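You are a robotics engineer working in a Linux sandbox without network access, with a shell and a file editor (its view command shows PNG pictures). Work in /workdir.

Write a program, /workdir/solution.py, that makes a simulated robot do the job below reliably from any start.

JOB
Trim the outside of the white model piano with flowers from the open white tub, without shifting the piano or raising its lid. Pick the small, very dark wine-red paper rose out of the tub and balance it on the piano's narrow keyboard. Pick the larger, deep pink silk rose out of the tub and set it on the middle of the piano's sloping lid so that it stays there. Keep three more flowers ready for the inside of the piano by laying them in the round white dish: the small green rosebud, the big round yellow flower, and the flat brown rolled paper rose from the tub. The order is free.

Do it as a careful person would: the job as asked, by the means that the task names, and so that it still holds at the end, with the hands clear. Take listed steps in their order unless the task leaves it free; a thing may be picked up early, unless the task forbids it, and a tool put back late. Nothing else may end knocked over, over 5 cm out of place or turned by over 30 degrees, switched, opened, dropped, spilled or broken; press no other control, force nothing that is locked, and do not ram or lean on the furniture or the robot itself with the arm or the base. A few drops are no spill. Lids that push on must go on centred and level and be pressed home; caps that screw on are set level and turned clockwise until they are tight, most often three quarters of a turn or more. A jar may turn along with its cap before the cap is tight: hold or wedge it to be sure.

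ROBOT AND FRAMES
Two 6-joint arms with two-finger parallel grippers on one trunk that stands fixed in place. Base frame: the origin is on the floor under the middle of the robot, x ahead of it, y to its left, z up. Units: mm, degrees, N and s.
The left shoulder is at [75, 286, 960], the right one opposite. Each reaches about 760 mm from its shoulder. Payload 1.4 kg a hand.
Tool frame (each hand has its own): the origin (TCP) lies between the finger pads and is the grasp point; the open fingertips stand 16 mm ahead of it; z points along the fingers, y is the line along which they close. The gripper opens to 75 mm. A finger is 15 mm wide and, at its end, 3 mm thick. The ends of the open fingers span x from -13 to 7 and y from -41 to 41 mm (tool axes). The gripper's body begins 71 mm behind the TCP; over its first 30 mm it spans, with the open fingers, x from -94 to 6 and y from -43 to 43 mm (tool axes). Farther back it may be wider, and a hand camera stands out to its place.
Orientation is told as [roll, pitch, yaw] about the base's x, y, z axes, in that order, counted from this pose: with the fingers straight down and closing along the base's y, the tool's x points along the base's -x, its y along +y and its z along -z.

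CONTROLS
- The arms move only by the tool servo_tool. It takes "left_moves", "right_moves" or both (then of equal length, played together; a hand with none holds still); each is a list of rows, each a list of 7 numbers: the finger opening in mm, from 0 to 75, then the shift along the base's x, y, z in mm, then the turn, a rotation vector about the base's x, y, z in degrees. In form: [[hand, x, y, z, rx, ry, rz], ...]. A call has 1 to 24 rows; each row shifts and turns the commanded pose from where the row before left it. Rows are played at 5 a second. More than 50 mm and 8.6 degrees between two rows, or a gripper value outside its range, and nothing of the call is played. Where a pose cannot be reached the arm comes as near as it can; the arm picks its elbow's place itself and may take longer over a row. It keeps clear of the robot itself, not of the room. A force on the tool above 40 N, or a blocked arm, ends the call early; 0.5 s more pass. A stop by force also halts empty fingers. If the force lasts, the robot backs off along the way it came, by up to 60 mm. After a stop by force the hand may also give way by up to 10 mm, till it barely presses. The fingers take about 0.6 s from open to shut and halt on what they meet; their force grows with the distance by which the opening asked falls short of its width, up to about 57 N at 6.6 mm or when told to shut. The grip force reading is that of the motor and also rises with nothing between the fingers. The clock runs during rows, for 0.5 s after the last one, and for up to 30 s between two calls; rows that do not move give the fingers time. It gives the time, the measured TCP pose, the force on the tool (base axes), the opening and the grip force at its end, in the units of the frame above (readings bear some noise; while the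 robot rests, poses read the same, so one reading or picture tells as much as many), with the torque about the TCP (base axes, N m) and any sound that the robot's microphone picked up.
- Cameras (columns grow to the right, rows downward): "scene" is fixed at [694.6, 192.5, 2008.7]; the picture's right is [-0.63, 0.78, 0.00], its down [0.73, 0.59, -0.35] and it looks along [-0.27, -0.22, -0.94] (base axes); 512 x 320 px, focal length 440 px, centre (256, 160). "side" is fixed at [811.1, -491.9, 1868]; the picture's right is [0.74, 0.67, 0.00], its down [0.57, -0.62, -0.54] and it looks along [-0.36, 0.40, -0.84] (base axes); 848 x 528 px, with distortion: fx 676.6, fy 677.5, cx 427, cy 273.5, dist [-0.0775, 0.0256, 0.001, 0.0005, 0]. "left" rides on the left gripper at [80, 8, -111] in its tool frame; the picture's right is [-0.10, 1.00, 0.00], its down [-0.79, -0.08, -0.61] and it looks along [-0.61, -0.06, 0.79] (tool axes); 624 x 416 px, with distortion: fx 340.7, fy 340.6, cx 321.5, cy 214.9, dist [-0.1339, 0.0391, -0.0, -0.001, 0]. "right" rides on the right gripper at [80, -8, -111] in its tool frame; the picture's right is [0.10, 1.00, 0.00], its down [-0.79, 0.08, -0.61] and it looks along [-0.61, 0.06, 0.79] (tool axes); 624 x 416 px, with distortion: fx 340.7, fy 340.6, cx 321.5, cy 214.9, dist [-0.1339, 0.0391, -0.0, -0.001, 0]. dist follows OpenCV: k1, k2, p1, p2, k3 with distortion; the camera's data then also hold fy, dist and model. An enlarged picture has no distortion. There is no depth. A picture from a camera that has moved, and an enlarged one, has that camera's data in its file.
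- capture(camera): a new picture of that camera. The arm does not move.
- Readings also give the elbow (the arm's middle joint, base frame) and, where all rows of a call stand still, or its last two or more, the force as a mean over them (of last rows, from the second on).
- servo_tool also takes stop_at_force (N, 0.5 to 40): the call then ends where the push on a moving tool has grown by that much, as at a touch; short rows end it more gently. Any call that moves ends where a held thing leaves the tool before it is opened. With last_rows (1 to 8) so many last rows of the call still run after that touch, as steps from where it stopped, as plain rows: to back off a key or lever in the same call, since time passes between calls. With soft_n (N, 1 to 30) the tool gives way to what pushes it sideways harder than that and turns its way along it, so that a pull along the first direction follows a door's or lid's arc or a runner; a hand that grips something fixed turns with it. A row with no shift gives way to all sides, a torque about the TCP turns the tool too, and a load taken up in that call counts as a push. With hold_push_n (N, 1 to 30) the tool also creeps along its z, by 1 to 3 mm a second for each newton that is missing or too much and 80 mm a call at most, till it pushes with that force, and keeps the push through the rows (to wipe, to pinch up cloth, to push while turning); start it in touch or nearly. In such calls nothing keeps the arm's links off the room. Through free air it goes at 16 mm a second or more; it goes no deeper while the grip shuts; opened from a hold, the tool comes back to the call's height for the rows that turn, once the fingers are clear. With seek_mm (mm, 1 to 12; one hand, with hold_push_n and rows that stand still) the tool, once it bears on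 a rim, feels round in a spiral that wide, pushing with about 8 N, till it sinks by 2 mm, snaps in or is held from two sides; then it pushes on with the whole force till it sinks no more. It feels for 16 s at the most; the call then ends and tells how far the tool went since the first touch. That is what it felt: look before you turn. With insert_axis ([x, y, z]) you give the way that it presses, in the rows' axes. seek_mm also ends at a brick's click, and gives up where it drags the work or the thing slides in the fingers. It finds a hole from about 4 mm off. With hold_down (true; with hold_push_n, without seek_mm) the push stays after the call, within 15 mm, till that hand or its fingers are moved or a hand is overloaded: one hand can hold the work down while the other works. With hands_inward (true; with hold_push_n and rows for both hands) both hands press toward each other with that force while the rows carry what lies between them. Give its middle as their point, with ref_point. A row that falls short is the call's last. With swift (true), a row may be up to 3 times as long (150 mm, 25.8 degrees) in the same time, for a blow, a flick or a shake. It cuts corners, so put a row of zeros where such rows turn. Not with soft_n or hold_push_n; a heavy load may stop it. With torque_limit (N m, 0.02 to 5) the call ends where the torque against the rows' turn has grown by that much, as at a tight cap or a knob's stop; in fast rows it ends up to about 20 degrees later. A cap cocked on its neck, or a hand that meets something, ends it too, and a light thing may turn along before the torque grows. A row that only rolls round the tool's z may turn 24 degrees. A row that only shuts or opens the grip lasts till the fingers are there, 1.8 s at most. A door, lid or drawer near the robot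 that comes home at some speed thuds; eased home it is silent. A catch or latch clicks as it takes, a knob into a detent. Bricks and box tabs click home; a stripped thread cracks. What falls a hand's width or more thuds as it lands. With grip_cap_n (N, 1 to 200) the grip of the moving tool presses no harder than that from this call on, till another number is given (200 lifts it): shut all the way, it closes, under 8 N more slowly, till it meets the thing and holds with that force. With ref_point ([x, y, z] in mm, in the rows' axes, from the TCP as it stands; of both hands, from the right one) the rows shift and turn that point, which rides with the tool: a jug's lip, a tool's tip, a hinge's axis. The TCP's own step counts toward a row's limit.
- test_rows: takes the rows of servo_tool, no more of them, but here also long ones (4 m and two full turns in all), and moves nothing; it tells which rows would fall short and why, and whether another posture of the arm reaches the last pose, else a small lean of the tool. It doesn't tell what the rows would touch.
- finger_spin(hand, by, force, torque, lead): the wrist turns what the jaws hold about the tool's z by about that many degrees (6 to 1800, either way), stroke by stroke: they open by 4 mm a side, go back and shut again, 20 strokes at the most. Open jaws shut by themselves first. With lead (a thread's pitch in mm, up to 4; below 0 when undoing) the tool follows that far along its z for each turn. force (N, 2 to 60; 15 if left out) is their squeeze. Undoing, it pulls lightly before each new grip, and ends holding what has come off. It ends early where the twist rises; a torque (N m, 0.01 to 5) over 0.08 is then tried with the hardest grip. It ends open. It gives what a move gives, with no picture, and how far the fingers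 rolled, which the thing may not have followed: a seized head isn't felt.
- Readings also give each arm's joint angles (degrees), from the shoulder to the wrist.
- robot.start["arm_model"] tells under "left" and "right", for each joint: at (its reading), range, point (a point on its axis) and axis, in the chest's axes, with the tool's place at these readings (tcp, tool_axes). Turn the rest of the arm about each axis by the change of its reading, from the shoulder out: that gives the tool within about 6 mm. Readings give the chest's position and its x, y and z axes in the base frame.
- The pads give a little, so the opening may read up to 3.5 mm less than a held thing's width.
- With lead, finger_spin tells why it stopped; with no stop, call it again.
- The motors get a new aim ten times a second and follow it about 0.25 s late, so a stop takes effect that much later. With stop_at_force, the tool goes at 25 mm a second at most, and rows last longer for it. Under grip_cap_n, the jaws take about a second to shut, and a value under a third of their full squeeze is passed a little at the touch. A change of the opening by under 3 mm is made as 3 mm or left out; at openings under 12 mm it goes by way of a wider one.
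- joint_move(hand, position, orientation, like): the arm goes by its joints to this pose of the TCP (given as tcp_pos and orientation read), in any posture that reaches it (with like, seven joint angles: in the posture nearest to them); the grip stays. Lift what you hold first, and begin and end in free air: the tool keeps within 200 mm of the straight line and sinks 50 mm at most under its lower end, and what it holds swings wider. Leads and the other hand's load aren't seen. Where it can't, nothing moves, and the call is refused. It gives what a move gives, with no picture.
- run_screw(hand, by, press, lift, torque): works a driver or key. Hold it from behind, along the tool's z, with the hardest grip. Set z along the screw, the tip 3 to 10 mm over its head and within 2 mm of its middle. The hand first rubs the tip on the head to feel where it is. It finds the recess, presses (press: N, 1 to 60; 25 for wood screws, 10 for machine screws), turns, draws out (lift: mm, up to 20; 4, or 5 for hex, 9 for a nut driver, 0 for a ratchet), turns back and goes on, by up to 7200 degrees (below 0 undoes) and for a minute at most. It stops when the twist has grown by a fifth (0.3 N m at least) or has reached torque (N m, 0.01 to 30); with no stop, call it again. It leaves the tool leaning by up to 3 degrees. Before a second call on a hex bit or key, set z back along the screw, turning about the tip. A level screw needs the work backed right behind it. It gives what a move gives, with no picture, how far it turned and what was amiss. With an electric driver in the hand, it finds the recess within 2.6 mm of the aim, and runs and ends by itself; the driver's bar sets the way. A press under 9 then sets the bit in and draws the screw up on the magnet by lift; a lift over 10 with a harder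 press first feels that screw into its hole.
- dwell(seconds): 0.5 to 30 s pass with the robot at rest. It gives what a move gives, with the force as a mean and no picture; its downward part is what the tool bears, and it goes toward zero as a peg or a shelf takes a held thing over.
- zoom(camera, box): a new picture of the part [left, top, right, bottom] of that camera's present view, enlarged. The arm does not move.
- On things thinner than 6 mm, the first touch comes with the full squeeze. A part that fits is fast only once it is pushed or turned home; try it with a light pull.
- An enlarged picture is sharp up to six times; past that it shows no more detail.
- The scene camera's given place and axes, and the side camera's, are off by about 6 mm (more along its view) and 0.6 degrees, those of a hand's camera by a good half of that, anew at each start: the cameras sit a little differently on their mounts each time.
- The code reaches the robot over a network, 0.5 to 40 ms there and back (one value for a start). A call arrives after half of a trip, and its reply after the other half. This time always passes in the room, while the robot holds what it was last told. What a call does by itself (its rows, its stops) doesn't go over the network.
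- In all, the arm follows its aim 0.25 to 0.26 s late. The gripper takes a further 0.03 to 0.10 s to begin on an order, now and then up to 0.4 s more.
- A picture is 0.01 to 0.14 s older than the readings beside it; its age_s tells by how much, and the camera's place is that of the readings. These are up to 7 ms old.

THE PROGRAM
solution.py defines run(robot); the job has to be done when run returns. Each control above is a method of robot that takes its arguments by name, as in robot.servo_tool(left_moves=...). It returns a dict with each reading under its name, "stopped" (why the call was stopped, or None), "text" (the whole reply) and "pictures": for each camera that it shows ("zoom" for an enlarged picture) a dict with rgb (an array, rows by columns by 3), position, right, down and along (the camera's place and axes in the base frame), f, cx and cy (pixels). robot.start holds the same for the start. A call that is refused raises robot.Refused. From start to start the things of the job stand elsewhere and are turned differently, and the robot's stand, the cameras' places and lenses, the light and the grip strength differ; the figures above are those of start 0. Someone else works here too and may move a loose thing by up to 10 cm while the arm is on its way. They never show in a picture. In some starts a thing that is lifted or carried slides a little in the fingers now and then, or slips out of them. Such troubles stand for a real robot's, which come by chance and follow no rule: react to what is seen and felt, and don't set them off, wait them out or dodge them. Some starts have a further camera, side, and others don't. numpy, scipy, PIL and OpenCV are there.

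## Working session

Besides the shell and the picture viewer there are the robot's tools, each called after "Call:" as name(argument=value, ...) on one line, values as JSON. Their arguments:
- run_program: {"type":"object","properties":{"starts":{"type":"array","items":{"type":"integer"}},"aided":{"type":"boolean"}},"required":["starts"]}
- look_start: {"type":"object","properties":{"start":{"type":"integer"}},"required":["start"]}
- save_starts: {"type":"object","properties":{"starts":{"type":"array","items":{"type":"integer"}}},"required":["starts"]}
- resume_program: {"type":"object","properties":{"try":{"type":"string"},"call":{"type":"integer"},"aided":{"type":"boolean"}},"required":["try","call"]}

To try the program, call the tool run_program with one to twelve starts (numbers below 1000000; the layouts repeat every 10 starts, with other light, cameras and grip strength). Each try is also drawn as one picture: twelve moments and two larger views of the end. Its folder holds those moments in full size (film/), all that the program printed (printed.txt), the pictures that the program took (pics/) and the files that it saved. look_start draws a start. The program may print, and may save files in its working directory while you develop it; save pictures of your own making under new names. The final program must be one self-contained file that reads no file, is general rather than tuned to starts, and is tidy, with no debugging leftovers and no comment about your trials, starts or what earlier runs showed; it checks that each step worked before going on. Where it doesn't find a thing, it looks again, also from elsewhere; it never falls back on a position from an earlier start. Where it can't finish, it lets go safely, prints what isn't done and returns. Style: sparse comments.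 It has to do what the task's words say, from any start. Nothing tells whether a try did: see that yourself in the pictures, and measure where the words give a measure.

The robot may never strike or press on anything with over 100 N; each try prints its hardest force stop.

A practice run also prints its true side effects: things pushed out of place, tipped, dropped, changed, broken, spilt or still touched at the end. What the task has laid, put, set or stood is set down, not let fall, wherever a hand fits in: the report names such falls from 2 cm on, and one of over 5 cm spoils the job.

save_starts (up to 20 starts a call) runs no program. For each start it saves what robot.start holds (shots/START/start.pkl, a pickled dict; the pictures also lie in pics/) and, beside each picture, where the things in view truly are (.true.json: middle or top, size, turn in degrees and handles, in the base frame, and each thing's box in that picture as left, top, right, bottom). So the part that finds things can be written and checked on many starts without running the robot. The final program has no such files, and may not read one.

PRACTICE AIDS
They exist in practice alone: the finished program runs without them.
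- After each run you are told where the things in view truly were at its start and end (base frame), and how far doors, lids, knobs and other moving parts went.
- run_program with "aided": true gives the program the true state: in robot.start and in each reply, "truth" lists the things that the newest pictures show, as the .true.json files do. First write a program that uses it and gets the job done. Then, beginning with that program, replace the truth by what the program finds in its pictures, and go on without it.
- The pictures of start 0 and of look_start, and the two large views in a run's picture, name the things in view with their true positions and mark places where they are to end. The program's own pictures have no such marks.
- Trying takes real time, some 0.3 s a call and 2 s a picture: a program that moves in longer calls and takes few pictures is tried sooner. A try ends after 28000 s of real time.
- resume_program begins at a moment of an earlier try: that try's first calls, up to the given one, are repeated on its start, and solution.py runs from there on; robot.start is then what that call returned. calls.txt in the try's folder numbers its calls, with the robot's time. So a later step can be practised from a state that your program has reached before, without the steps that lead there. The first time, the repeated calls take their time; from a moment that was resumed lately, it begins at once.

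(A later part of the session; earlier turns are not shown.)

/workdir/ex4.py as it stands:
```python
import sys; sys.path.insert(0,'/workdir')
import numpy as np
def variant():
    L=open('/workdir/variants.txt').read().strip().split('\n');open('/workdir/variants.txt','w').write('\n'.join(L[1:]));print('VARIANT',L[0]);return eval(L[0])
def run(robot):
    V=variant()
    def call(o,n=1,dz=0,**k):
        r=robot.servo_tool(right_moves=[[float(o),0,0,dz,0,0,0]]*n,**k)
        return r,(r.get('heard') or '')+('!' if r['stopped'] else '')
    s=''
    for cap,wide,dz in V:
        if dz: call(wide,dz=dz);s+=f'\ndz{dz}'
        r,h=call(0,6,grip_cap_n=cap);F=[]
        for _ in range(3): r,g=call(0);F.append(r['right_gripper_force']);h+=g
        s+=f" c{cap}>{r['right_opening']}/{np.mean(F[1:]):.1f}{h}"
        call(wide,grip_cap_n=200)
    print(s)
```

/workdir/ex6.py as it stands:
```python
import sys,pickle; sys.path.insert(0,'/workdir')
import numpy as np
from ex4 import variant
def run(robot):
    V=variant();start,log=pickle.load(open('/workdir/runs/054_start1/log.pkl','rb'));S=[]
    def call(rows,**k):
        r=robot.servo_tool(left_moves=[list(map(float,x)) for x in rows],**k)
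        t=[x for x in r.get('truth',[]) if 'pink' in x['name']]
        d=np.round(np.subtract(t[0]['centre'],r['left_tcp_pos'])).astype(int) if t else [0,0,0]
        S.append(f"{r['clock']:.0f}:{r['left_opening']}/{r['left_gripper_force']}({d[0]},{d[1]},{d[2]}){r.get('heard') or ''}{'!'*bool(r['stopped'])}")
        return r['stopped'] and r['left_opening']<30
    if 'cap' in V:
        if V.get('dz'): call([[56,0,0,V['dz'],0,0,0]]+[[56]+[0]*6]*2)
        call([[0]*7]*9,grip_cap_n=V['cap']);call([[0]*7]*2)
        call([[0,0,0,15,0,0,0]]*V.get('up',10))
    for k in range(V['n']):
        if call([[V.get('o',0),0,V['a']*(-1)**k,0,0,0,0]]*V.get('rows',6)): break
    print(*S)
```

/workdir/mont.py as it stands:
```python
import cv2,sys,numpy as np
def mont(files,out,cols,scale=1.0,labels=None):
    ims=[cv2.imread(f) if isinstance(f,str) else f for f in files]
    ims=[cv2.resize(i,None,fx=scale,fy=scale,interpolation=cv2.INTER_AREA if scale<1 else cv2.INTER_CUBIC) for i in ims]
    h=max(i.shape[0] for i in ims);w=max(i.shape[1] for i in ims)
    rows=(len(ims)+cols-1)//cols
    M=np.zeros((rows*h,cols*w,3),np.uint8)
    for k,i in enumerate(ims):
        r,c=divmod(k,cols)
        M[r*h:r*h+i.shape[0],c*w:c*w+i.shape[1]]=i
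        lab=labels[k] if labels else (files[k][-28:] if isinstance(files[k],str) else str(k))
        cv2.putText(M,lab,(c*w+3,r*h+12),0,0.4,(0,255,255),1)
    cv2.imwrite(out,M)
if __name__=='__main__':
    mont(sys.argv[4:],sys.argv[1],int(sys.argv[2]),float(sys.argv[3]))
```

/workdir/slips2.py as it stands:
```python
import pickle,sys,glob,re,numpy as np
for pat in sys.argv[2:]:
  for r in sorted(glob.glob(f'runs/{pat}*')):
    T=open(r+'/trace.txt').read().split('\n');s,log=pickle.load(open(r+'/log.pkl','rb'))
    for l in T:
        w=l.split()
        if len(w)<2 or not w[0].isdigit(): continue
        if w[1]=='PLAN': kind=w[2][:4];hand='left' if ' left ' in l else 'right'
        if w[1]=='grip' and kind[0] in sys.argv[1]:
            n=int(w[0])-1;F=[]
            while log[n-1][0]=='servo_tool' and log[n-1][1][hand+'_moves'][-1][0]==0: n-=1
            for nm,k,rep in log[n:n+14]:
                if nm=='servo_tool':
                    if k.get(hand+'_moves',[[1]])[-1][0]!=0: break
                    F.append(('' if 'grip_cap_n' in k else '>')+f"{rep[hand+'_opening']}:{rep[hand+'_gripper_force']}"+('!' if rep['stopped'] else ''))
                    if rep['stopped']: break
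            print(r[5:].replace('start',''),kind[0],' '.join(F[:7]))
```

Call:
run_program(starts=[110,111,112,113,114,115,116,117,118,119])

```text
start 110: the program ran to its end; ended at 340 s after 268 calls; force stops 0; side effects: none; picture: runs/090_start110/film.png
truly, at the start (base frame, mm): wine-red paper rose middle [584.0, -74.0, 775.0], turned -90.0 degrees; piano keyboard top [483.0, 47.0, 821.0], turned -60.0 degrees; pink silk rose middle [510.0, -100.0, 778.0], turned -90.0 degrees; piano lid top top [591.0, 135.0, 873.0], turned -60.0 degrees; green rosebud middle [377.0, 18.0, 773.0], turned -36.0 degrees; trinket dish middle [329.0, -153.0, 772.0], turned -173.0 degrees; yellow ranunculus middle [309.0, 85.0, 775.0], turned -179.0 degrees; rolled paper rose middle [584.0, -127.0, 771.0], turned -90.0 degrees; tall support block middle [520.0, 68.0, 853.0], turned -60.0 degrees; black tub lid middle [380.0, 260.0, 762.0], turned -90.0 degrees; piano lid middle [564.0, 113.0, 873.0], turned to 11.9 degrees (shut 12.0, open 96.0); flower tub middle [530.0, -100.0, 789.0], turned -90.0 degrees; model piano middle [570.0, 100.0, 808.0], turned -60.0 degrees; tall support block middle [625.0, 129.0, 853.0], turned -60.0 degrees; glass mixing mat middle [613.0, 318.0, 762.0], turned -90.0 degrees
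truly, at the end (base frame, mm): wine-red paper rose middle [480.0, 45.0, 834.0], turned -114.0 degrees; piano keyboard top [483.0, 47.0, 821.0], turned -60.0 degrees; pink silk rose middle [582.0, 135.0, 887.0], turned -96.0 degrees; piano lid top top [591.0, 135.0, 873.0], turned -60.0 degrees; green rosebud middle [313.0, -144.0, 781.0], turned -110.0 degrees; trinket dish middle [329.0, -153.0, 772.0], turned -173.0 degrees; yellow ranunculus middle [348.0, -150.0, 783.0], turned 152.0 degrees; rolled paper rose middle [326.0, -175.0, 776.0], turned -5.0 degrees; wooden plaque middle [350.0, 600.0, 766.0], turned -90.0 degrees; black tub lid middle [380.0, 260.0, 762.0], turned -90.0 degrees; wooden craft stick middle [350.0, 700.0, 761.0], turned -90.0 degrees; sanding block middle [350.0, 800.0, 776.0], turned -90.0 degrees
truly, parts that move: piano lid turns from 12 (shut) to 96 (open) degrees: 11.9 at the start, 11.9 to 11.9 on the way, 11.9 at the end
the yellow flower is no longer where it was; looking again
all five flowers are in place

start 111: the program ran to its end; ended at 358 s after 284 calls; force stops 0; side effects: none; picture: runs/090_start111/film.png
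truly, at the start (base frame, mm): wine-red paper rose middle [534.0, -74.0, 775.0], turned -90.0 degrees; piano keyboard top [433.0, 47.0, 821.0], turned -60.0 degrees; pink silk rose middle [460.0, -100.0, 778.0], turned -90.0 degrees; piano lid top top [542.0, 135.0, 873.0], turned -60.0 degrees; green rosebud middle [316.0, -2.0, 773.0], turned 45.0 degrees; trinket dish middle [280.0, -111.0, 772.0], turned -118.0 degrees; yellow ranunculus middle [304.0, 116.0, 775.0], turned 32.0 degrees; rolled paper rose middle [534.0, -127.0, 771.0], turned -90.0 degrees; tall support block middle [470.0, 68.0, 853.0], turned -60.0 degrees; piano lid middle [514.0, 113.0, 873.0], turned to 11.9 degrees (shut 12.0, open 96.0); model piano middle [520.0, 100.0, 808.0], turned -60.0 degrees; black tub lid middle [330.0, 260.0, 762.0], turned -90.0 degrees; flower tub middle [480.0, -100.0, 789.0], turned -90.0 degrees; tall support block middle [575.0, 129.0, 853.0], turned -60.0 degrees; glass mixing mat middle [563.0, 318.0, 762.0], turned -90.0 degrees
truly, at the end (base frame, mm): wine-red paper rose middle [430.0, 45.0, 834.0], turned -108.0 degrees; piano keyboard top [433.0, 47.0, 821.0], turned -60.0 degrees; pink silk rose middle [534.0, 136.0, 887.0], turned -107.0 degrees; piano lid top top [542.0, 135.0, 873.0], turned -60.0 degrees; green rosebud middle [260.0, -104.0, 781.0], turned -23.0 degrees; trinket dish middle [282.0, -110.0, 772.0], turned -121.0 degrees; yellow ranunculus middle [296.0, -98.0, 783.0], turned 10.0 degrees; rolled paper rose middle [280.0, -130.0, 776.0], turned -95.0 degrees; wooden plaque middle [300.0, 600.0, 766.0], turned -90.0 degrees; black tub lid middle [330.0, 260.0, 762.0], turned -90.0 degrees; wooden craft stick middle [300.0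, 700.0, 761.0], turned -90.0 degrees; low spacer block middle [563.0, 451.0, 768.0], turned -97.0 degrees; sanding block middle [300.0, 800.0, 776.0], turned -90.0 degrees; glass mixing mat middle [563.0, 318.0, 762.0], turned -90.0 degrees
truly, parts that move: piano lid turns from 12 (shut) to 96 (open) degrees: 11.9 at the start, 11.9 to 11.9 on the way, 11.9 at the end
the pink silk rose is no longer where it was; looking again
all five flowers are in place

start 112: the program ran to its end; ended at 373 s after 276 calls; force stops 0; side effects: none; picture: runs/090_start112/film.png
truly, at the start (base frame, mm): wine-red paper rose middle [584.0, -74.0, 775.0], turned -90.0 degrees; piano keyboard top [483.0, 47.0, 821.0], turned -60.0 degrees; pink silk rose middle [510.0, -100.0, 778.0], turned -90.0 degrees; piano lid top top [592.0, 135.0, 873.0], turned -60.0 degrees; green rosebud middle [385.0, -13.0, 773.0], turned 98.0 degrees; trinket dish middle [334.0, -121.0, 772.0], turned -123.0 degrees; yellow ranunculus middle [355.0, 51.0, 775.0], turned 101.0 degrees; rolled paper rose middle [584.0, -127.0, 771.0], turned -90.0 degrees; tall support block middle [520.0, 68.0, 853.0], turned -60.0 degrees; flower tub middle [530.0, -100.0, 789.0], turned -90.0 degrees; black tub lid middle [380.0, 260.0, 762.0], turned -90.0 degrees; piano lid middle [564.0, 113.0, 873.0], turned to 11.9 degrees (shut 12.0, open 96.0); model piano middle [570.0, 100.0, 808.0], turned -60.0 degrees; tall support block middle [625.0, 129.0, 853.0], turned -60.0 degrees
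truly, at the end (base frame, mm): wine-red paper rose middle [480.0, 45.0, 834.0], turned -110.0 degrees; piano keyboard top [483.0, 47.0, 821.0], turned -60.0 degrees; pink silk rose middle [581.0, 134.0, 887.0], turned -91.0 degrees; piano lid top top [592.0, 135.0, 873.0], turned -60.0 degrees; green rosebud middle [309.0, -117.0, 781.0], turned 33.0 degrees; trinket dish middle [331.0, -122.0, 772.0], turned -122.0 degrees; yellow ranunculus middle [343.0, -117.0, 783.0], turned 107.0 degrees; rolled paper rose middle [326.0, -144.0, 776.0], turned -16.0 degrees; wooden plaque middle [350.0, 600.0, 766.0], turned -90.0 degrees; black tub lid middle [380.0, 260.0, 762.0], turned -90.0 degrees; wooden craft stick middle [350.0, 700.0, 761.0], turned -90.0 degrees; sanding block middle [350.0, 800.0, 776.0], turned -90.0 degrees; low spacer block middle [613.0, 451.0, 768.0], turned -97.0 degrees
truly, parts that move: piano lid turns from 12 (shut) to 96 (open) degrees: 11.9 at the start, 11.9 to 11.9 on the way, 11.9 at the end
the right arm was stopped in row 9 (right hand): the held thing left the tool; the commanded pose is now the measured one; looking again
all five flowers are in place

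start 113: the program ran to its end; ended at 372 s after 286 calls; force stops 0; side effects: none; picture: runs/090_start113/film.png
truly, at the start (base frame, mm): wine-red paper rose middle [584.0, -74.0, 775.0], turned -90.0 degrees; piano keyboard top [483.0, 47.0, 821.0], turned -60.0 degrees; pink silk rose middle [510.0, -100.0, 778.0], turned -90.0 degrees; piano lid top top [592.0, 135.0, 873.0], turned -60.0 degrees; green rosebud middle [382.0, 13.0, 773.0], turned 127.0 degrees; trinket dish middle [359.0, -128.0, 772.0], turned 2.0 degrees; yellow ranunculus middle [354.0, 131.0, 775.0], turned 149.0 degrees; rolled paper rose middle [584.0, -127.0, 771.0], turned -90.0 degrees; tall support block middle [520.0, 68.0, 853.0], turned -60.0 degrees; black tub lid middle [380.0, 260.0, 762.0], turned -90.0 degrees; piano lid middle [564.0, 113.0, 873.0], turned to 11.9 degrees (shut 12.0, open 96.0); model piano middle [570.0, 100.0, 808.0], turned -60.0 degrees; flower tub middle [530.0, -100.0, 789.0], turned -90.0 degrees; tall support block middle [625.0, 129.0, 853.0], turned -60.0 degrees; glass mixing mat middle [613.0, 318.0, 762.0], turned -90.0 degrees
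truly, at the end (base frame, mm): wine-red paper rose middle [480.0, 45.0, 834.0], turned -114.0 degrees; piano keyboard top [483.0, 47.0, 821.0], turned -60.0 degrees; pink silk rose middle [582.0, 133.0, 887.0], turned -91.0 degrees; piano lid top top [592.0, 135.0, 873.0], turned -60.0 degrees; green rosebud middle [340.0, -118.0, 781.0], turned 58.0 degrees; trinket dish middle [359.0, -128.0, 772.0], turned 2.0 degrees; yellow ranunculus middle [373.0, -126.0, 783.0], turned 106.0 degrees; rolled paper rose middle [351.0, -150.0, 776.0], turned 1.0 degrees; wooden plaque middle [350.0, 600.0, 766.0], turned -90.0 degrees; black tub lid middle [380.0, 260.0, 762.0], turned -90.0 degrees; wooden craft stick middle [350.0, 700.0, 761.0], turned -90.0 degrees; sanding block middle [350.0, 800.0, 776.0], turned -90.0 degrees; low spacer block middle [613.0, 451.0, 768.0], turned -97.0 degrees
truly, parts that move: piano lid turns from 12 (shut) to 96 (open) degrees: 11.9 at the start, 11.9 to 11.9 on the way, 11.9 at the end
the right arm was stopped in row 3 (right hand): the held thing left the tool; the commanded pose is now the measured one; looking again
all five flowers are in place

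start 114: the program ran to its end; ended at 325 s after 262 calls; force stops 0; side effects: none; picture: runs/090_start114/film.png
truly, at the start (base frame, mm): wine-red paper rose middle [584.0, -74.0, 775.0], turned -90.0 degrees; piano keyboard top [483.0, 47.0, 821.0], turned -60.0 degrees; pink silk rose middle [510.0, -100.0, 778.0], turned -90.0 degrees; piano lid top top [592.0, 135.0, 873.0], turned -60.0 degrees; green rosebud middle [384.0, 1.0, 773.0], turned -168.0 degrees; trinket dish middle [359.0, -110.0, 772.0], turned 179.0 degrees; yellow ranunculus middle [387.0, 122.0, 775.0], turned 103.0 degrees; rolled paper rose middle [584.0, -127.0, 771.0], turned -90.0 degrees; tall support block middle [520.0, 68.0, 853.0], turned -60.0 degrees; flower tub middle [530.0, -100.0, 789.0], turned -90.0 degrees; black tub lid middle [380.0, 260.0, 762.0], turned -90.0 degrees; piano lid middle [564.0, 113.0, 873.0], turned to 11.9 degrees (shut 12.0, open 96.0); model piano middle [570.0, 100.0, 808.0], turned -60.0 degrees; tall support block middle [625.0, 129.0, 853.0], turned -60.0 degrees
truly, at the end (base frame, mm): wine-red paper rose middle [480.0, 45.0, 834.0], turned -114.0 degrees; piano keyboard top [483.0, 47.0, 821.0], turned -60.0 degrees; pink silk rose middle [582.0, 135.0, 887.0], turned -89.0 degrees; piano lid top top [592.0, 135.0, 873.0], turned -60.0 degrees; green rosebud middle [341.0, -107.0, 781.0], turned 135.0 degrees; trinket dish middle [363.0, -111.0, 772.0], turned -179.0 degrees; yellow ranunculus middle [378.0, -107.0, 783.0], turned 124.0 degrees; rolled paper rose middle [360.0, -134.0, 776.0], turned -12.0 degrees; wooden plaque middle [350.0, 600.0, 766.0], turned -90.0 degrees; black tub lid middle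 [380.0, 260.0, 762.0], turned -90.0 degrees; wooden craft stick middle [350.0, 700.0, 761.0], turned -90.0 degrees; sanding block middle [350.0, 800.0, 776.0], turned -90.0 degrees; low spacer block middle [613.0, 451.0, 768.0], turned -97.0 degrees
truly, parts that move: piano lid turns from 12 (shut) to 96 (open) degrees: 11.9 at the start, 11.9 to 11.9 on the way, 11.9 at the end
all five flowers are in place

start 115: the program ran to its end; ended at 322 s after 245 calls; force stops 0; side effects: none; picture: runs/090_start115/film.png
truly, at the start (base frame, mm): wine-red paper rose middle [584.0, -24.0, 775.0], turned -90.0 degrees; piano keyboard top [483.0, 97.0, 821.0], turned -60.0 degrees; pink silk rose middle [510.0, -50.0, 778.0], turned -90.0 degrees; piano lid top top [592.0, 185.0, 873.0], turned -60.0 degrees; green rosebud middle [383.0, 61.0, 773.0], turned 60.0 degrees; trinket dish middle [324.0, -99.0, 772.0], turned -73.0 degrees; yellow ranunculus middle [299.0, 61.0, 775.0], turned -12.0 degrees; rolled paper rose middle [584.0, -77.0, 771.0], turned -90.0 degrees; tall support block middle [520.0, 118.0, 853.0], turned -60.0 degrees; black tub lid middle [380.0, 310.0, 762.0], turned -90.0 degrees; piano lid middle [564.0, 163.0, 873.0], turned to 11.9 degrees (shut 12.0, open 96.0); model piano middle [570.0, 150.0, 808.0], turned -60.0 degrees; flower tub middle [530.0, -50.0, 789.0], turned -90.0 degrees; tall support block middle [625.0, 179.0, 853.0], turned -60.0 degrees
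truly, at the end (base frame, mm): wine-red paper rose middle [480.0, 96.0, 834.0], turned -112.0 degrees; piano keyboard top [483.0, 97.0, 821.0], turned -60.0 degrees; pink silk rose middle [586.0, 184.0, 887.0], turned -65.0 degrees; piano lid top top [592.0, 185.0, 873.0], turned -60.0 degrees; green rosebud middle [299.0, -95.0, 781.0], turned -9.0 degrees; trinket dish middle [321.0, -101.0, 772.0], turned -74.0 degrees; yellow ranunculus middle [334.0, -91.0, 783.0], turned -33.0 degrees; rolled paper rose middle [317.0, -123.0, 776.0], turned 10.0 degrees; black tub lid middle [380.0, 310.0, 762.0], turned -90.0 degrees; wooden plaque middle [350.0, 650.0, 766.0], turned -90.0 degrees; wooden craft stick middle [350.0, 750.0, 761.0], turned -90.0 degrees
truly, parts that move: piano lid turns from 12 (shut) to 96 (open) degrees: 11.9 at the start, 11.9 to 11.9 on the way, 11.9 at the end
all five flowers are in place

start 116: the program ran to its end; ended at 340 s after 268 calls; force stops 0; side effects: none; picture: runs/090_start116/film.png
truly, at the start (base frame, mm): wine-red paper rose middle [584.0, -74.0, 775.0], turned -90.0 degrees; piano keyboard top [483.0, 47.0, 821.0], turned -60.0 degrees; pink silk rose middle [510.0, -100.0, 778.0], turned -90.0 degrees; piano lid top top [592.0, 135.0, 873.0], turned -60.0 degrees; green rosebud middle [364.0, 4.0, 773.0], turned -172.0 degrees; trinket dish middle [317.0, -99.0, 772.0], turned 79.0 degrees; yellow ranunculus middle [325.0, 89.0, 775.0], turned -108.0 degrees; rolled paper rose middle [584.0, -127.0, 771.0], turned -90.0 degrees; tall support block middle [520.0, 68.0, 853.0], turned -60.0 degrees; black tub lid middle [380.0, 260.0, 762.0], turned -90.0 degrees; piano lid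 middle [564.0, 113.0, 873.0], turned to 11.9 degrees (shut 12.0, open 96.0); flower tub middle [530.0, -100.0, 789.0], turned -90.0 degrees; model piano middle [570.0, 100.0, 808.0], turned -60.0 degrees
truly, at the end (base frame, mm): wine-red paper rose middle [481.0, 46.0, 833.0], turned -117.0 degrees; piano keyboard top [483.0, 47.0, 821.0], turned -60.0 degrees; pink silk rose middle [586.0, 132.0, 888.0], turned -71.0 degrees; piano lid top top [592.0, 135.0, 873.0], turned -60.0 degrees; green rosebud middle [293.0, -95.0, 781.0], turned 126.0 degrees; trinket dish middle [316.0, -100.0, 772.0], turned 80.0 degrees; yellow ranunculus middle [330.0, -89.0, 783.0], turned -125.0 degrees; rolled paper rose middle [315.0, -121.0, 776.0], turned 1.0 degrees; wooden plaque middle [350.0, 600.0, 766.0], turned -90.0 degrees; black tub lid middle [380.0, 260.0, 762.0], turned -90.0 degrees; wooden craft stick middle [350.0, 700.0, 761.0], turned -90.0 degrees; sanding block middle [350.0, 800.0, 776.0], turned -90.0 degrees; low spacer block middle [613.0, 451.0, 768.0], turned -97.0 degrees
truly, parts that move: piano lid turns from 12 (shut) to 96 (open) degrees: 11.9 at the start, 11.9 to 11.9 on the way, 11.9 at the end
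all five flowers are in place

start 117: the program ran to its end; ended at 335 s after 254 calls; force stops 0; side effects: spare flower broken; picture: runs/090_start117/film.png
truly, at the start (base frame, mm): wine-red paper rose middle [584.0, -24.0, 775.0], turned -90.0 degrees; piano keyboard top [483.0, 97.0, 821.0], turned -60.0 degrees; pink silk rose middle [510.0, -50.0, 778.0], turned -90.0 degrees; piano lid top top [592.0, 185.0, 873.0], turned -60.0 degrees; green rosebud middle [394.0, 92.0, 773.0], turned -12.0 degrees; trinket dish middle [337.0, -88.0, 772.0], turned 72.0 degrees; yellow ranunculus middle [334.0, 27.0, 775.0], turned -157.0 degrees; rolled paper rose middle [584.0, -77.0, 771.0], turned -90.0 degrees; tall support block middle [520.0, 118.0, 853.0], turned -60.0 degrees; piano lid middle [564.0, 163.0, 873.0], turned to 11.9 degrees (shut 12.0, open 96.0); model piano middle [570.0, 150.0, 808.0], turned -60.0 degrees; black tub lid middle [380.0, 310.0, 762.0], turned -90.0 degrees; flower tub middle [530.0, -50.0, 789.0], turned -90.0 degrees; tall support block middle [625.0, 179.0, 853.0], turned -60.0 degrees
truly, at the end (base frame, mm): wine-red paper rose middle [480.0, 96.0, 834.0], turned -110.0 degrees; piano keyboard top [483.0, 96.0, 821.0], turned -60.0 degrees; pink silk rose middle [585.0, 183.0, 887.0], turned -63.0 degrees; piano lid top top [592.0, 185.0, 873.0], turned -60.0 degrees; green rosebud middle [315.0, -85.0, 781.0], turned -94.0 degrees; trinket dish middle [337.0, -88.0, 772.0], turned 72.0 degrees; yellow ranunculus middle [345.0, -70.0, 784.0], turned 159.0 degrees; rolled paper rose middle [331.0, -111.0, 776.0], turned -8.0 degrees; black tub lid middle [380.0, 310.0, 762.0], turned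 -90.0 degrees; wooden plaque middle [350.0, 650.0, 766.0], turned -90.0 degrees; wooden craft stick middle [350.0, 750.0, 761.0], turned -90.0 degrees
truly, parts that move: piano lid turns from 12 (shut) to 96 (open) degrees: 11.9 at the start, 11.9 to 11.9 on the way, 11.9 at the end
the right arm was stopped in row 9 (right hand): the held thing left the tool; the commanded pose is now the measured one; looking again
all five flowers are in place

start 118: the program ran to its end; ended at 522 s after 404 calls; force stops 0; side effects: none; picture: runs/090_start118/film.png
truly, at the start (base frame, mm): wine-red paper rose middle [584.0, -74.0, 775.0], turned -90.0 degrees; piano keyboard top [483.0, 47.0, 821.0], turned -60.0 degrees; pink silk rose middle [510.0, -100.0, 778.0], turned -90.0 degrees; piano lid top top [592.0, 135.0, 873.0], turned -60.0 degrees; green rosebud middle [375.0, -30.0, 773.0], turned -69.0 degrees; trinket dish middle [354.0, -141.0, 772.0], turned 93.0 degrees; yellow ranunculus middle [336.0, 127.0, 775.0], turned 81.0 degrees; rolled paper rose middle [584.0, -127.0, 771.0], turned -90.0 degrees; tall support block middle [520.0, 68.0, 853.0], turned -60.0 degrees; flower tub middle [530.0, -100.0, 789.0], turned -90.0 degrees; black tub lid middle [380.0, 260.0, 762.0], turned -90.0 degrees; piano lid middle [564.0, 113.0, 873.0], turned to 11.9 degrees (shut 12.0, open 96.0); model piano middle [570.0, 100.0, 808.0], turned -60.0 degrees; tall support block middle [625.0, 129.0, 853.0], turned -60.0 degrees
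truly, at the end (base frame, mm): wine-red paper rose middle [585.0, -77.0, 775.0], turned -91.0 degrees; piano keyboard top [483.0, 47.0, 821.0], turned -60.0 degrees; pink silk rose middle [593.0, 144.0, 887.0], turned -98.0 degrees; piano lid top top [592.0, 135.0, 873.0], turned -60.0 degrees; green rosebud middle [334.0, -132.0, 781.0], turned -138.0 degrees; trinket dish middle [354.0, -141.0, 772.0], turned 93.0 degrees; yellow ranunculus middle [370.0, -140.0, 783.0], turned 29.0 degrees; rolled paper rose middle [344.0, -164.0, 776.0], turned -13.0 degrees; wooden plaque middle [350.0, 600.0, 766.0], turned -90.0 degrees; black tub lid middle [380.0, 260.0, 762.0], turned -90.0 degrees; wooden craft stick middle [350.0, 700.0, 761.0], turned -90.0 degrees; sanding block middle [350.0, 800.0, 776.0], turned -90.0 degrees; low spacer block middle [613.0, 451.0, 768.0], turned -97.0 degrees
truly, parts that move: piano lid turns from 12 (shut) to 96 (open) degrees: 11.9 at the start, 11.9 to 11.9 on the way, 11.9 at the end
the wine-red paper rose is no longer where it was; looking again
the wine-red paper rose is no longer where it was; looking again
the wine-red paper rose is no longer where it was; looking again
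the wine-red paper rose is no longer where it was; looking again
the wine-red paper rose is no longer where it was; looking again
the wine-red paper rose is no longer where it was; looking again
the wine-red paper rose is no longer where it was; looking again
the wine-red paper rose is no longer where it was; looking again
the wine-red paper rose is no longer where it was; looking again
not in place: wine-red paper rose

start 119: the program ran to its end; ended at 345 s after 271 calls; force stops 0; side effects: none; picture: runs/090_start119/film.png
truly, at the start (base frame, mm): wine-red paper rose middle [584.0, -124.0, 775.0], turned -90.0 degrees; piano keyboard top [483.0, -3.0, 821.0], turned -60.0 degrees; pink silk rose middle [510.0, -150.0, 778.0], turned -90.0 degrees; piano lid top top [592.0, 85.0, 873.0], turned -60.0 degrees; green rosebud middle [392.0, -55.0, 773.0], turned -53.0 degrees; trinket dish middle [319.0, -156.0, 772.0], turned -170.0 degrees; yellow ranunculus middle [306.0, 37.0, 775.0], turned 39.0 degrees; rolled paper rose middle [584.0, -177.0, 771.0], turned -90.0 degrees; black tub lid middle [380.0, 210.0, 762.0], turned -90.0 degrees; tall support block middle [520.0, 18.0, 853.0], turned -60.0 degrees; flower tub middle [530.0, -150.0, 789.0], turned -90.0 degrees; piano lid middle [564.0, 63.0, 873.0], turned to 11.9 degrees (shut 12.0, open 96.0); model piano middle [570.0, 50.0, 808.0], turned -60.0 degrees
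truly, at the end (base frame, mm): wine-red paper rose middle [473.0, 8.0, 834.0], turned -119.0 degrees; piano keyboard top [483.0, -3.0, 821.0], turned -60.0 degrees; pink silk rose middle [584.0, 83.0, 887.0], turned -47.0 degrees; piano lid top top [592.0, 85.0, 873.0], turned -60.0 degrees; green rosebud middle [300.0, -147.0, 781.0], turned -115.0 degrees; trinket dish middle [318.0, -156.0, 772.0], turned -170.0 degrees; yellow ranunculus middle [334.0, -153.0, 783.0], turned -8.0 degrees; rolled paper rose middle [311.0, -179.0, 776.0], turned -24.0 degrees; wooden plaque middle [350.0, 550.0, 766.0], turned -90.0 degrees; wooden craft stick middle [350.0, 650.0, 761.0], turned -90.0 degrees; black tub lid middle [380.0, 210.0, 762.0], turned -90.0 degrees; sanding block middle [350.0, 750.0, 776.0], turned -90.0 degrees; low spacer block middle [613.0, 401.0, 768.0], turned -97.0 degrees
truly, parts that move: piano lid turns from 12 (shut) to 96 (open) degrees: 11.9 at the start, 11.9 to 11.9 on the way, 11.9 at the end
the rolled paper rose is no longer where it was; looking again
all five flowers are in place
```

```bash
cd /workdir && cp solution.py sol_v2.py && cat > sv2.py <<'E'
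import sys,glob
from mont import mont
def files(r):
    calls=[int(l.split()[0]) for l in open(r+'/calls.txt') if l.split()[-1] in('zoom','capture')]
    fs=sorted((f for f in glob.glob(r+'/pics/*.png') if not f.split('/')[-1].startswith('000')),key=lambda f:int(f.split('/')[-1].split('_')[0]))
    return dict(zip(calls[::-1],fs[::-1]))
if __name__=='__main__':
    r=glob.glob(f'/workdir/runs/{sys.argv[1]}')[0];F=files(r);ns=[min(F,key=lambda c:abs(c-int(n)+.1)) for n in sys.argv[2:]]
    mont([F[n] for n in ns],'/workdir/v/a.png',3 if len(ns)>4 else 2,.62 if len(ns)>4 else .8,labels=[str(n) for n in ns])
E
for r in 090_start117 090_start118; do awk '{printf "%s", ($4=="servo_tool"?"s":$4=="zoom"?"z":$4=="capture"?"\n"$1" C":substr($4,1,1))}' runs/$r/calls.txt; echo; done
```

```text
ss
3 Czzzzzzzzzzzzzzszszszszszszsszszszszszszstssszszssszszszsssssszszszszszssss
78 Czzzzzzzztssszsszszszsszsssszszszszszsssss
120 Czzzzzzzztssszszsssssszszszsssszszszszszssss
164 Czzzzzzzztssszszszszszssssssszszsss
199 Czzzzzzzztssszsszszszszsssssszszszszszszszsssss
246 Czzzzzzzz
ss
3 Czzzzzzzzzzzzszszszszszszsszszszszszszstssszszssssszszszsssssszszszszszssss
78 Czzzzzztsszszszsszsssssszsssszszszszszsssss
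121 Czzzzzztsszszszszszsssszszszszszssss
157 Czzzzzztssszszszszszssssszszszszszssss
195 Czzzzzztssszszszszzssss
218 Czzzzzztssszszszzssss
239 Czzzzzztssszszszzssss
260 Czzzzzztssszszszzszzssss
284 Czzzzzztssszszszzssss
305 Czzzzzztssszszszzssss
326 Czzzzzztssszszsszzsszzssss
352 Czzzzzztssszszsszzssss
374 Czzzzzztssszszszzszzssss
398 Czzzzzz
```

```bash
cd /workdir && python sv2.py 090_start118 206 208 210 212 213 235
```

```text
(no output)
```

View /workdir/v/a.png

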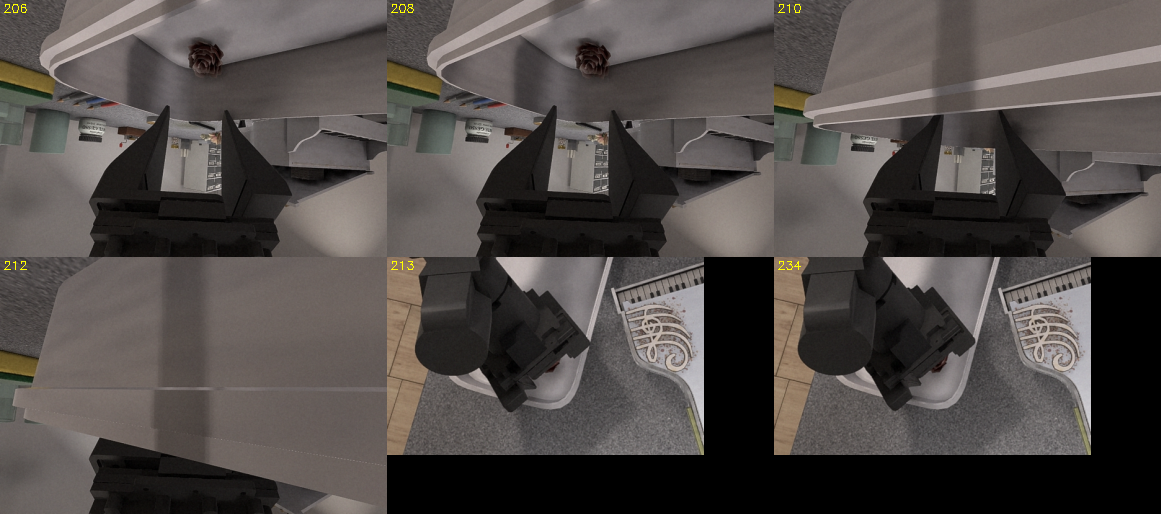

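```bash
cd /workdir && for r in runs/081* runs/089*; do echo "$r: $(grep -E 'PLAN| scene |sighted' $r/trace.txt | awk '{ if($2=="PLAN") printf "| %s ", substr($3,1,4); else if($2=="scene") printf "%s%s ", $3,substr($4,1,1); else printf "+ "}')"; done; python sv2.py 090_start117 190 210 219 227 229 231 233 235 240
```

```text
runs/081_start22: | pink + + + 0.07T 0.18T | roll + + + + + | gree + + + + + | yell + + + + + | wine + + 0.39T 0.3T 0.24T 
runs/081_start29: | pink + + 0.12T 0.23T 0.28T | pink + + + + + | roll + + + + + | gree + + + + + | yell + + + + + | yell + + + + + | wine + + 0.2T 0.12T 0.14T 
runs/081_start30: | pink + + 0.3T 0.28T 0.25T | roll + + + + + | gree + | gree + + + + + | yell + + + + + | wine + + 0.51T 0.53T 0.56T | wine + + + + + | wine + + + + + | wine + + + + + | wine + + + + + 
runs/081_start31: | pink + + 0.39T 0.33T 0.27T | roll + 0.31T 0.43T 0.46T 0.27T | gree + + + + + | yell + + + + + | wine + 0.62T 0.72T + 0.86T + 0.81T + 
runs/081_start34: | pink + + | pink 0.25T 0.24T 0.41T 0.35T 0.37T | roll + + + + + | gree + + + + + | yell + + + + + | wine + + 0.25T 0.25T 0.24T 
runs/081_start36: | pink + 0.39T 0.36T 0.3T 0.28T | roll + + + + + | gree + + + + + | yell + + + + + | wine + + 0.1T 0.1T 0.06T | wine + + 0.22T 0.15T 0.14T 
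runs/089_start102: | pink + + + 0.24T 0.15T | pink + + + + + | roll + + + + + | gree + + + + + | yell + + + + + | wine + + 0.36T 0.15T 0.18T 
runs/089_start104: | pink + + 0.32T 0.29T 0.28T | roll + + + + + | roll + + + + + | gree + + + + + | yell + + + + + | wine + 0.12T 0.13T 0.12T 0.11T 
runs/089_start105: | pink + + + 0.3T 0.29T | roll + + + + + | gree + + + + + | yell + + + + + | wine + + 0.72T + 0.79T + 0.84T + 
runs/089_start206: | pink + + 0.22T 0.36T 0.34T | roll + + + + + | gree + + + + + | yell + + + + + | wine + 0.11T 0.19T 0.18T 0.03T 
runs/089_start207: | pink + + + 0.32T 0.36T | roll + + + + + | gree + + + + + | yell + + + + + | wine + 0.27T 0.18T 0.34T 0.4T 
runs/089_start208: | pink + + 0.09T 0.06T 0.19T | roll + + + + + | gree + + + + + | yell + + + + + | wine + + 0.4T 0.43T 0.45T 
runs/089_start209: | pink + 0.38T 0.37T 0.35T 0.29T | roll + + + + + | gree + + + + + | yell + + + + + | yell + + + + 0.08T | wine + + 0.34T 0.41T 0.39T 
runs/089_start210: | pink + + 0.28T 0.2T 0.15T | roll + + + + + | gree + + + + + | yell + + + + + | wine + + 0.36T 0.29T 0.27T 
```

View /workdir/v/a.png

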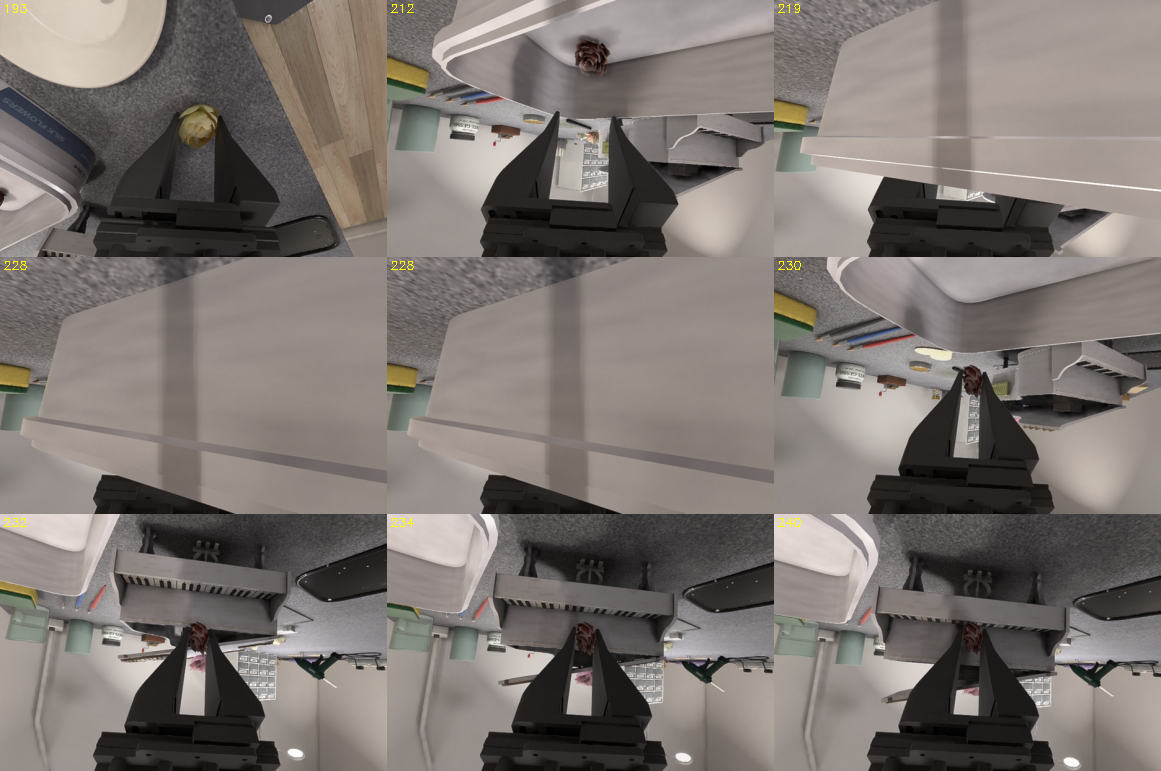

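```bash
cd /workdir && sed -n '/def grip/,/def release/p' src_bak1/40_arm.py; grep -l "grip_cap_n" ex*.py; sed -n 218,230p runs/090_start117/calls.txt; ls runs | awk -F_ '{print $1}' | uniq | tr '\n' ' ' | cut -c1-400; for r in runs/03[0-9]* runs/04[0-9]* runs/05[0-9]*; do [ -f $r/trace.txt ] && grep -q "grip" $r/trace.txt && echo "$r $(grep -c grip $r/trace.txt) $(grep -o 'broken' $r/printed.txt | head -1)"; done | head -30
```

```text
    def grip(self, force):
        """Shuts the fingers with a capped force, and tells whether they hold something."""
        for _ in range(6):
            before = self.opening
            self.move_fingers(0, 0, 0, grip_cap_n=force)
            if self.opening == before:
                break
        trace("grip", self.opening, self.squeeze)
        return self.holding

    @property
    def holding(self):
        return self.asked == 0 and self.opening > self.LEAST_WIDTH

    def release(self, opening):
ex10.py
ex4.py
ex6.py
218 293.3 s servo_tool
219 293.3 s zoom
220 294.7 s servo_tool
221 294.7 s zoom
222 297.4 s servo_tool
223 299.0 s servo_tool
224 300.8 s servo_tool
225 302.9 s servo_tool
226 304.9 s servo_tool
227 306.6 s servo_tool
228 306.7 s zoom
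229 308.9 s servo_tool
230 309.0 s zoom
002 003 004 005 006 007 010 011 012 013 014 015 016 017 018 019 020 021 022 023 024 025 026 027 028 029 030 031 032 033 034 035 036 037 038 039 040 041 042 043 044 045 046 047 048 049 050 051 052 053 054 055 056 057 058 059 060 061 062 063 064 065 066 067 068 069 070 071 072 073 074 075 076 077 078 079 080 081 082 083 084 085 086 087 088 089 090 
runs/038_start0 41 
runs/038_start1 33 
runs/038_start3 36 
runs/054_start0 5 
runs/054_start1 1 
runs/054_start12 3 
runs/054_start14 5 
```

```bash
cd /workdir && for r in 038_start0 038_start1 038_start3; do grep -E "PLAN|grip|PRINT" runs/$r/trace.txt | awk '{ if($2=="PLAN") printf "\n%s ", substr($3,1,4); else if($2=="grip") {$1="";$2="";printf "(%s)", $0} else printf "[%s] ", $0}' | cut -c1-330; echo; done; grep -n "grip" ex4.py ex6.py | cut -c1-220; python slips2.py w 089 | cut -c1-150
```

```text
pink (  44 0.2)(  43 0.0)(  42 0.4)(  41 0.5)(  40 0.9)(  39 1.1)(  38 1.2)(  37 1.7)
roll (  26 0)(  25 0)(  24 1.4)(  23 0)(  22 0)(  21 1.3)(  20 3.3)
gree (  28 0)(  27 0)(  26 0)(  25 0)(  24 0)(  23 0.4)(  22 0.9)(  21 2.9)
yell (  44 0)(  43 0)(  42 0)(  41 0.7)(  40 0.3)(  39 0.5)(  38 0.7)(  37 1.4)
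wine (  31 0)(  30 0)(  29 0)(  28 0)(  27 0)(  26 0.3)(  25 0)(  24 0.5)(  23 0.6)(  22 1.8)[346 PRINT the wine-red paper rose cannot be reached; looking again] [354 PRINT the wine-red paper rose cannot be reached; looking again] [362 PRINT the wine-red paper rose cannot be reached; looking again] [370 PRINT the wine-red paper 


pink (  43 0.9)(  42 0.8)(  41 1.5)
roll (  26 0)(  25 0)(  24 0)(  23 1.1)(  22 2.9)
gree (  29 0)(  28 0)(  27 0)(  26 0)(  25 0.7)(  24 0.9)(  23 1.2)
yell (  44 0)(  43 0)(  42 0)(  41 0)(  40 0.2)(  39 0.2)(  38 1.0)(  37 0.9)(  36 1.4)
wine [258 PRINT the wine-red paper rose is no longer where it was; looking again] 
wine [274 PRINT the wine-red paper rose is no longer where it was; looking again] 
wine [290 PRINT the wine-red paper rose is no longer where it was; looking again] 
wine [302 PRINT the wine-red paper rose is no longer where it was; looking again] 
wine [314 PRINT the wine-red paper rose is no longer where it was; looking again] 
wine (  32 0)(  31 0)(  30 0)(  29 0)(  28 0.2)(  27 0)(  26 0.3)(  25 0.3)(  24 0.9)[386 PRINT the right arm was stopped in row 12 (right hand): the held thing left the tool; the commanded pose is now the measured one; looking again] [395 PRINT not in place: wine-red paper rose] 


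pink (  46 0)(  45 0)(  44 0)(  43 0)(  42 0.4)(  41 0.7)(  40 0.8)(  39 1.0)(  38 0)(  37 1.5)
roll (  26 0)(  25 0)(  24 0)(  23 0)(  22 11.0)
gree (  28 0)(  27 0)(  26 0)(  25 0)(  24 1.5)
yell (  46 0)(  45 0)(  44 0)(  43 0)(  42 0.5)(  41 0.8)(  40 0.6)(  39 0.9)(  38 1.4)
wine (  31 0)(  30 0)(  29 0)(  28 0)(  27 0.4)(  26 0)(  25 0.8)[335 PRINT all five flowers are in place] 

ex4.py:13:        r,h=call(0,6,grip_cap_n=cap);F=[]
ex4.py:14:        for _ in range(3): r,g=call(0);F.append(r['right_gripper_force']);h+=g
ex4.py:16:        call(wide,grip_cap_n=200)
ex6.py:10:        S.append(f"{r['clock']:.0f}:{r['left_opening']}/{r['left_gripper_force']}({d[0]},{d[1]},{d[2]}){r.get('heard') or ''}{'!'*bool(r['stopped'])}")
ex6.py:14:        call([[0]*7]*9,grip_cap_n=V['cap']);call([[0]*7]*2)
089_102 w 21.8:2.7 21.8:3.2 21.8:3.1 21.8:2.8 >21.8:3.3 >21.8:2.9 >21.8:2.4
089_104 w 24.1:1.4 24.1:1.6 24.1:2.0 24.1:2.0 >24.1:0.9 >24.1:1.7 >24.1:1.3
089_105 w 26.0:1.0 26.0:1.0 26.0:0.5 26.0:1.3
089_105 w 24.1:1.5 24.1:1.6 24.2:2.5 24.2:1.8 >24.1:1.9 >24.1:1.8 >24.1:1.9
089_206 w 26.2:0.8 26.2:0.4 26.2:0.4 26.2:0.5
089_206 w 24.6:1.2 24.6:1.6 24.6:1.8 24.6:1.4 >24.6:1.2 >24.6:1.2 >24.6:1.6
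089_207 w 22.1:3.0 22.1:3.2 22.1:2.9 22.1:3.5 >22.1:3.1 >22.1:2.9 >22.1:3.1
089_208 w 22.2:3.1 22.2:2.4 22.2:2.3 22.2:2.5 >22.2:2.8 >22.2:3.0 >22.2:2.4
089_209 w 22.1:2.5 22.1:3.0 22.1:2.6 22.1:2.9 >22.1:3.1 >22.1:2.3 >22.1:2.8
089_210 w 23.8:1.8 23.8:1.5 23.8:1.7 23.8:2.2 >23.8:1.9 >23.8:1.4 >23.8:1.9
```

```bash
cd /workdir && cat > ex11.py <<'E'
import numpy as np
def run(robot):
    V=eval(open('/workdir/variants.txt').read());h=V['hand'];t=[robot.start['clock']]
    def mv(ops,**k):
        r=robot.servo_tool(**{h+'_moves':[[float(x)]+[0.]*6 for x in ops]},**k)
        if r.get('heard') or r['stopped']: print(r.get('heard'),r['stopped'])
        return r
    for seq in V['seqs']:
        out=[]
        for op,cap in seq:
            r=mv([op],**({'grip_cap_n':cap} if cap else {}));dt=r['clock']-t[0];o=r[h+'_opening'];F=[]
            if op<28:
                for _ in range(3): r=robot.dwell(seconds=0.5);F.append(r[h+'_gripper_force'])
            t[0]=r['clock'];w=[x for x in r['truth'] if V['name'] in x['name']][0]
            out.append(f"{op}{'c%g'%cap if cap else ''}>{o}"+(f"/{r[h+'_opening']}" if r[h+'_opening']!=o else '')+(f":{np.mean(F):.1f}(t{w['tilt']} {dt:.1f}s)" if F else ''))
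        print(' '.join(out),[int(x) for x in w['centre']],[int(x) for x in w['size']])
E
cat > variants.txt <<'E'
dict(hand='right',name='wine',seqs=[[(33,200),(30,0),(27,0),(24,0),(21,0),(33,0)],[(29,0),(26,0),(23,0),(33,0)],[(23,3),(33,0)],[(23,3),(33,0)],[(23,1),(0,0),(0,0),(33,0)],[(26,1),(23,0),(0,0),(33,0)],[(26,2.5),(23,0),(20,0),(33,0)],[(26,2.5),(23,0),(0,0),(33,0)]])
E
echo "import sys; sys.path.insert(0,'/workdir')
from ex11 import run" > solution.py
```

```text
(no output)
```

Call:
resume_program(try="081_start31", call=208, aided=true)

```text
start 31: the program ran to its end; ended at 366 s after 87 calls; force stops 0; side effects: spare flower broken; picture: runs/091_start31/film.png
truly, at the start (base frame, mm): wine-red paper rose middle [534.0, -74.0, 775.0], turned -90.0 degrees; piano keyboard top [433.0, 47.0, 821.0], turned -60.0 degrees; pink silk rose middle [460.0, -100.0, 778.0], turned -90.0 degrees; piano lid top top [542.0, 135.0, 873.0], turned -60.0 degrees; green rosebud middle [316.0, -2.0, 773.0], turned 45.0 degrees; trinket dish middle [280.0, -111.0, 772.0], turned -118.0 degrees; yellow ranunculus middle [304.0, 116.0, 775.0], turned 32.0 degrees; rolled paper rose middle [534.0, -127.0, 771.0], turned -90.0 degrees; tall support block middle [470.0, 68.0, 853.0], turned -60.0 degrees; piano lid middle [514.0, 113.0, 873.0], turned to 11.9 degrees (shut 12.0, open 96.0); model piano middle [520.0, 100.0, 808.0], turned -60.0 degrees; black tub lid middle [330.0, 260.0, 762.0], turned -90.0 degrees; flower tub middle [480.0, -100.0, 789.0], turned -90.0 degrees; tall support block middle [575.0, 129.0, 853.0], turned -60.0 degrees; glass mixing mat middle [563.0, 318.0, 762.0], turned -90.0 degrees
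truly, at the end (base frame, mm): wine-red paper rose middle [537.0, -74.0, 775.0], turned -85.0 degrees; piano keyboard top [433.0, 47.0, 821.0], turned -60.0 degrees; pink silk rose middle [534.0, 132.0, 887.0], turned -63.0 degrees; piano lid top top [542.0, 135.0, 873.0], turned -60.0 degrees; green rosebud middle [257.0, -105.0, 781.0], turned -20.0 degrees; trinket dish middle [280.0, -111.0, 772.0], turned -118.0 degrees; yellow ranunculus middle [292.0, -99.0, 783.0], turned 11.0 degrees; rolled paper rose middle [279.0, -131.0, 776.0], turned -92.0 degrees; flower tub middle [480.0, -100.0, 789.0], turned -90.0 degrees; tall support block middle [470.0, 68.0, 853.0], turned -60.0 degrees; model piano middle [520.0, 100.0, 808.0], turned -60.0 degrees; piano lid middle [514.0, 113.0, 873.0], turned to 11.9 degrees (shut 12.0, open 96.0); tall support block middle [575.0, 129.0, 853.0], turned -60.0 degrees; art brush middle [770.0, -56.0, 765.0], turned 0.0 degrees; large wooden heart middle [709.0, 90.0, 761.0], turned -85.0 degrees; art brush middle [770.0, -28.0, 765.0], turned 0.0 degrees
truly, parts that move: piano lid turns from 12 (shut) to 96 (open) degrees: 11.9 at the start, 11.9 to 11.9 on the way, 11.9 at the end
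None stopped in row 1 (right hand): the held thing left the tool; the commanded pose is now the measured one
None stopped in row 1 (right hand): the held thing left the tool; the commanded pose is now the measured one
33c200>32.5 30>29.4 27>26.6:0.7(t2 0.9s) 24>24.1/24.3:0.4(t11 1.4s) 21>19.0/20.9:1.1(t20 0.8s) 33>32.9 [537, -74, 775] [27, 33, 23]
None stopped in row 1 (right hand): the held thing left the tool; the commanded pose is now the measured one
29>28.9 26>25.8:0.1(t19 0.7s) 23>21.5:1.6(t20 1.4s) 33>33.4 [537, -74, 775] [27, 33, 23]
23c3>23.2/23.6:0.5(t20 1.1s) 33>33.4 [537, -74, 775] [27, 33, 23]
23c3>22.8/23.4:0.7(t20 1.2s) 33>33.2 [537, -74, 775] [27, 33, 23]
23c1>21.7/23.4:0.6(t20 1.1s) 0>19.6:2.3(t20 1.1s) 0>19.6:2.0(t20 0.8s) 33>32.5 [537, -74, 775] [27, 33, 23]
26c1>26.4:0.0(t19 0.9s) 23>22.6:0.6(t20 1.2s) 0>16.3/15.6:4.9(t20 1.6s) 33>32.7 [537, -74, 775] [27, 33, 23]
None stopped in row 1 (right hand): the held thing left the tool; the commanded pose is now the measured one
26c2.5>26.6:0.0(t20 1.0s) 23>23.6:0.0(t20 0.7s) 20>19.8:0.6(t20 1.0s) 33>32.7 [537, -74, 775] [27, 33, 23]
26c2.5>25.6:0.0(t20 0.9s) 23>21.7:0.1(t20 0.7s) 0>15.0/15.4:5.5(t20 1.5s) 33>33.2 [537, -74, 775] [27, 33, 23]
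```

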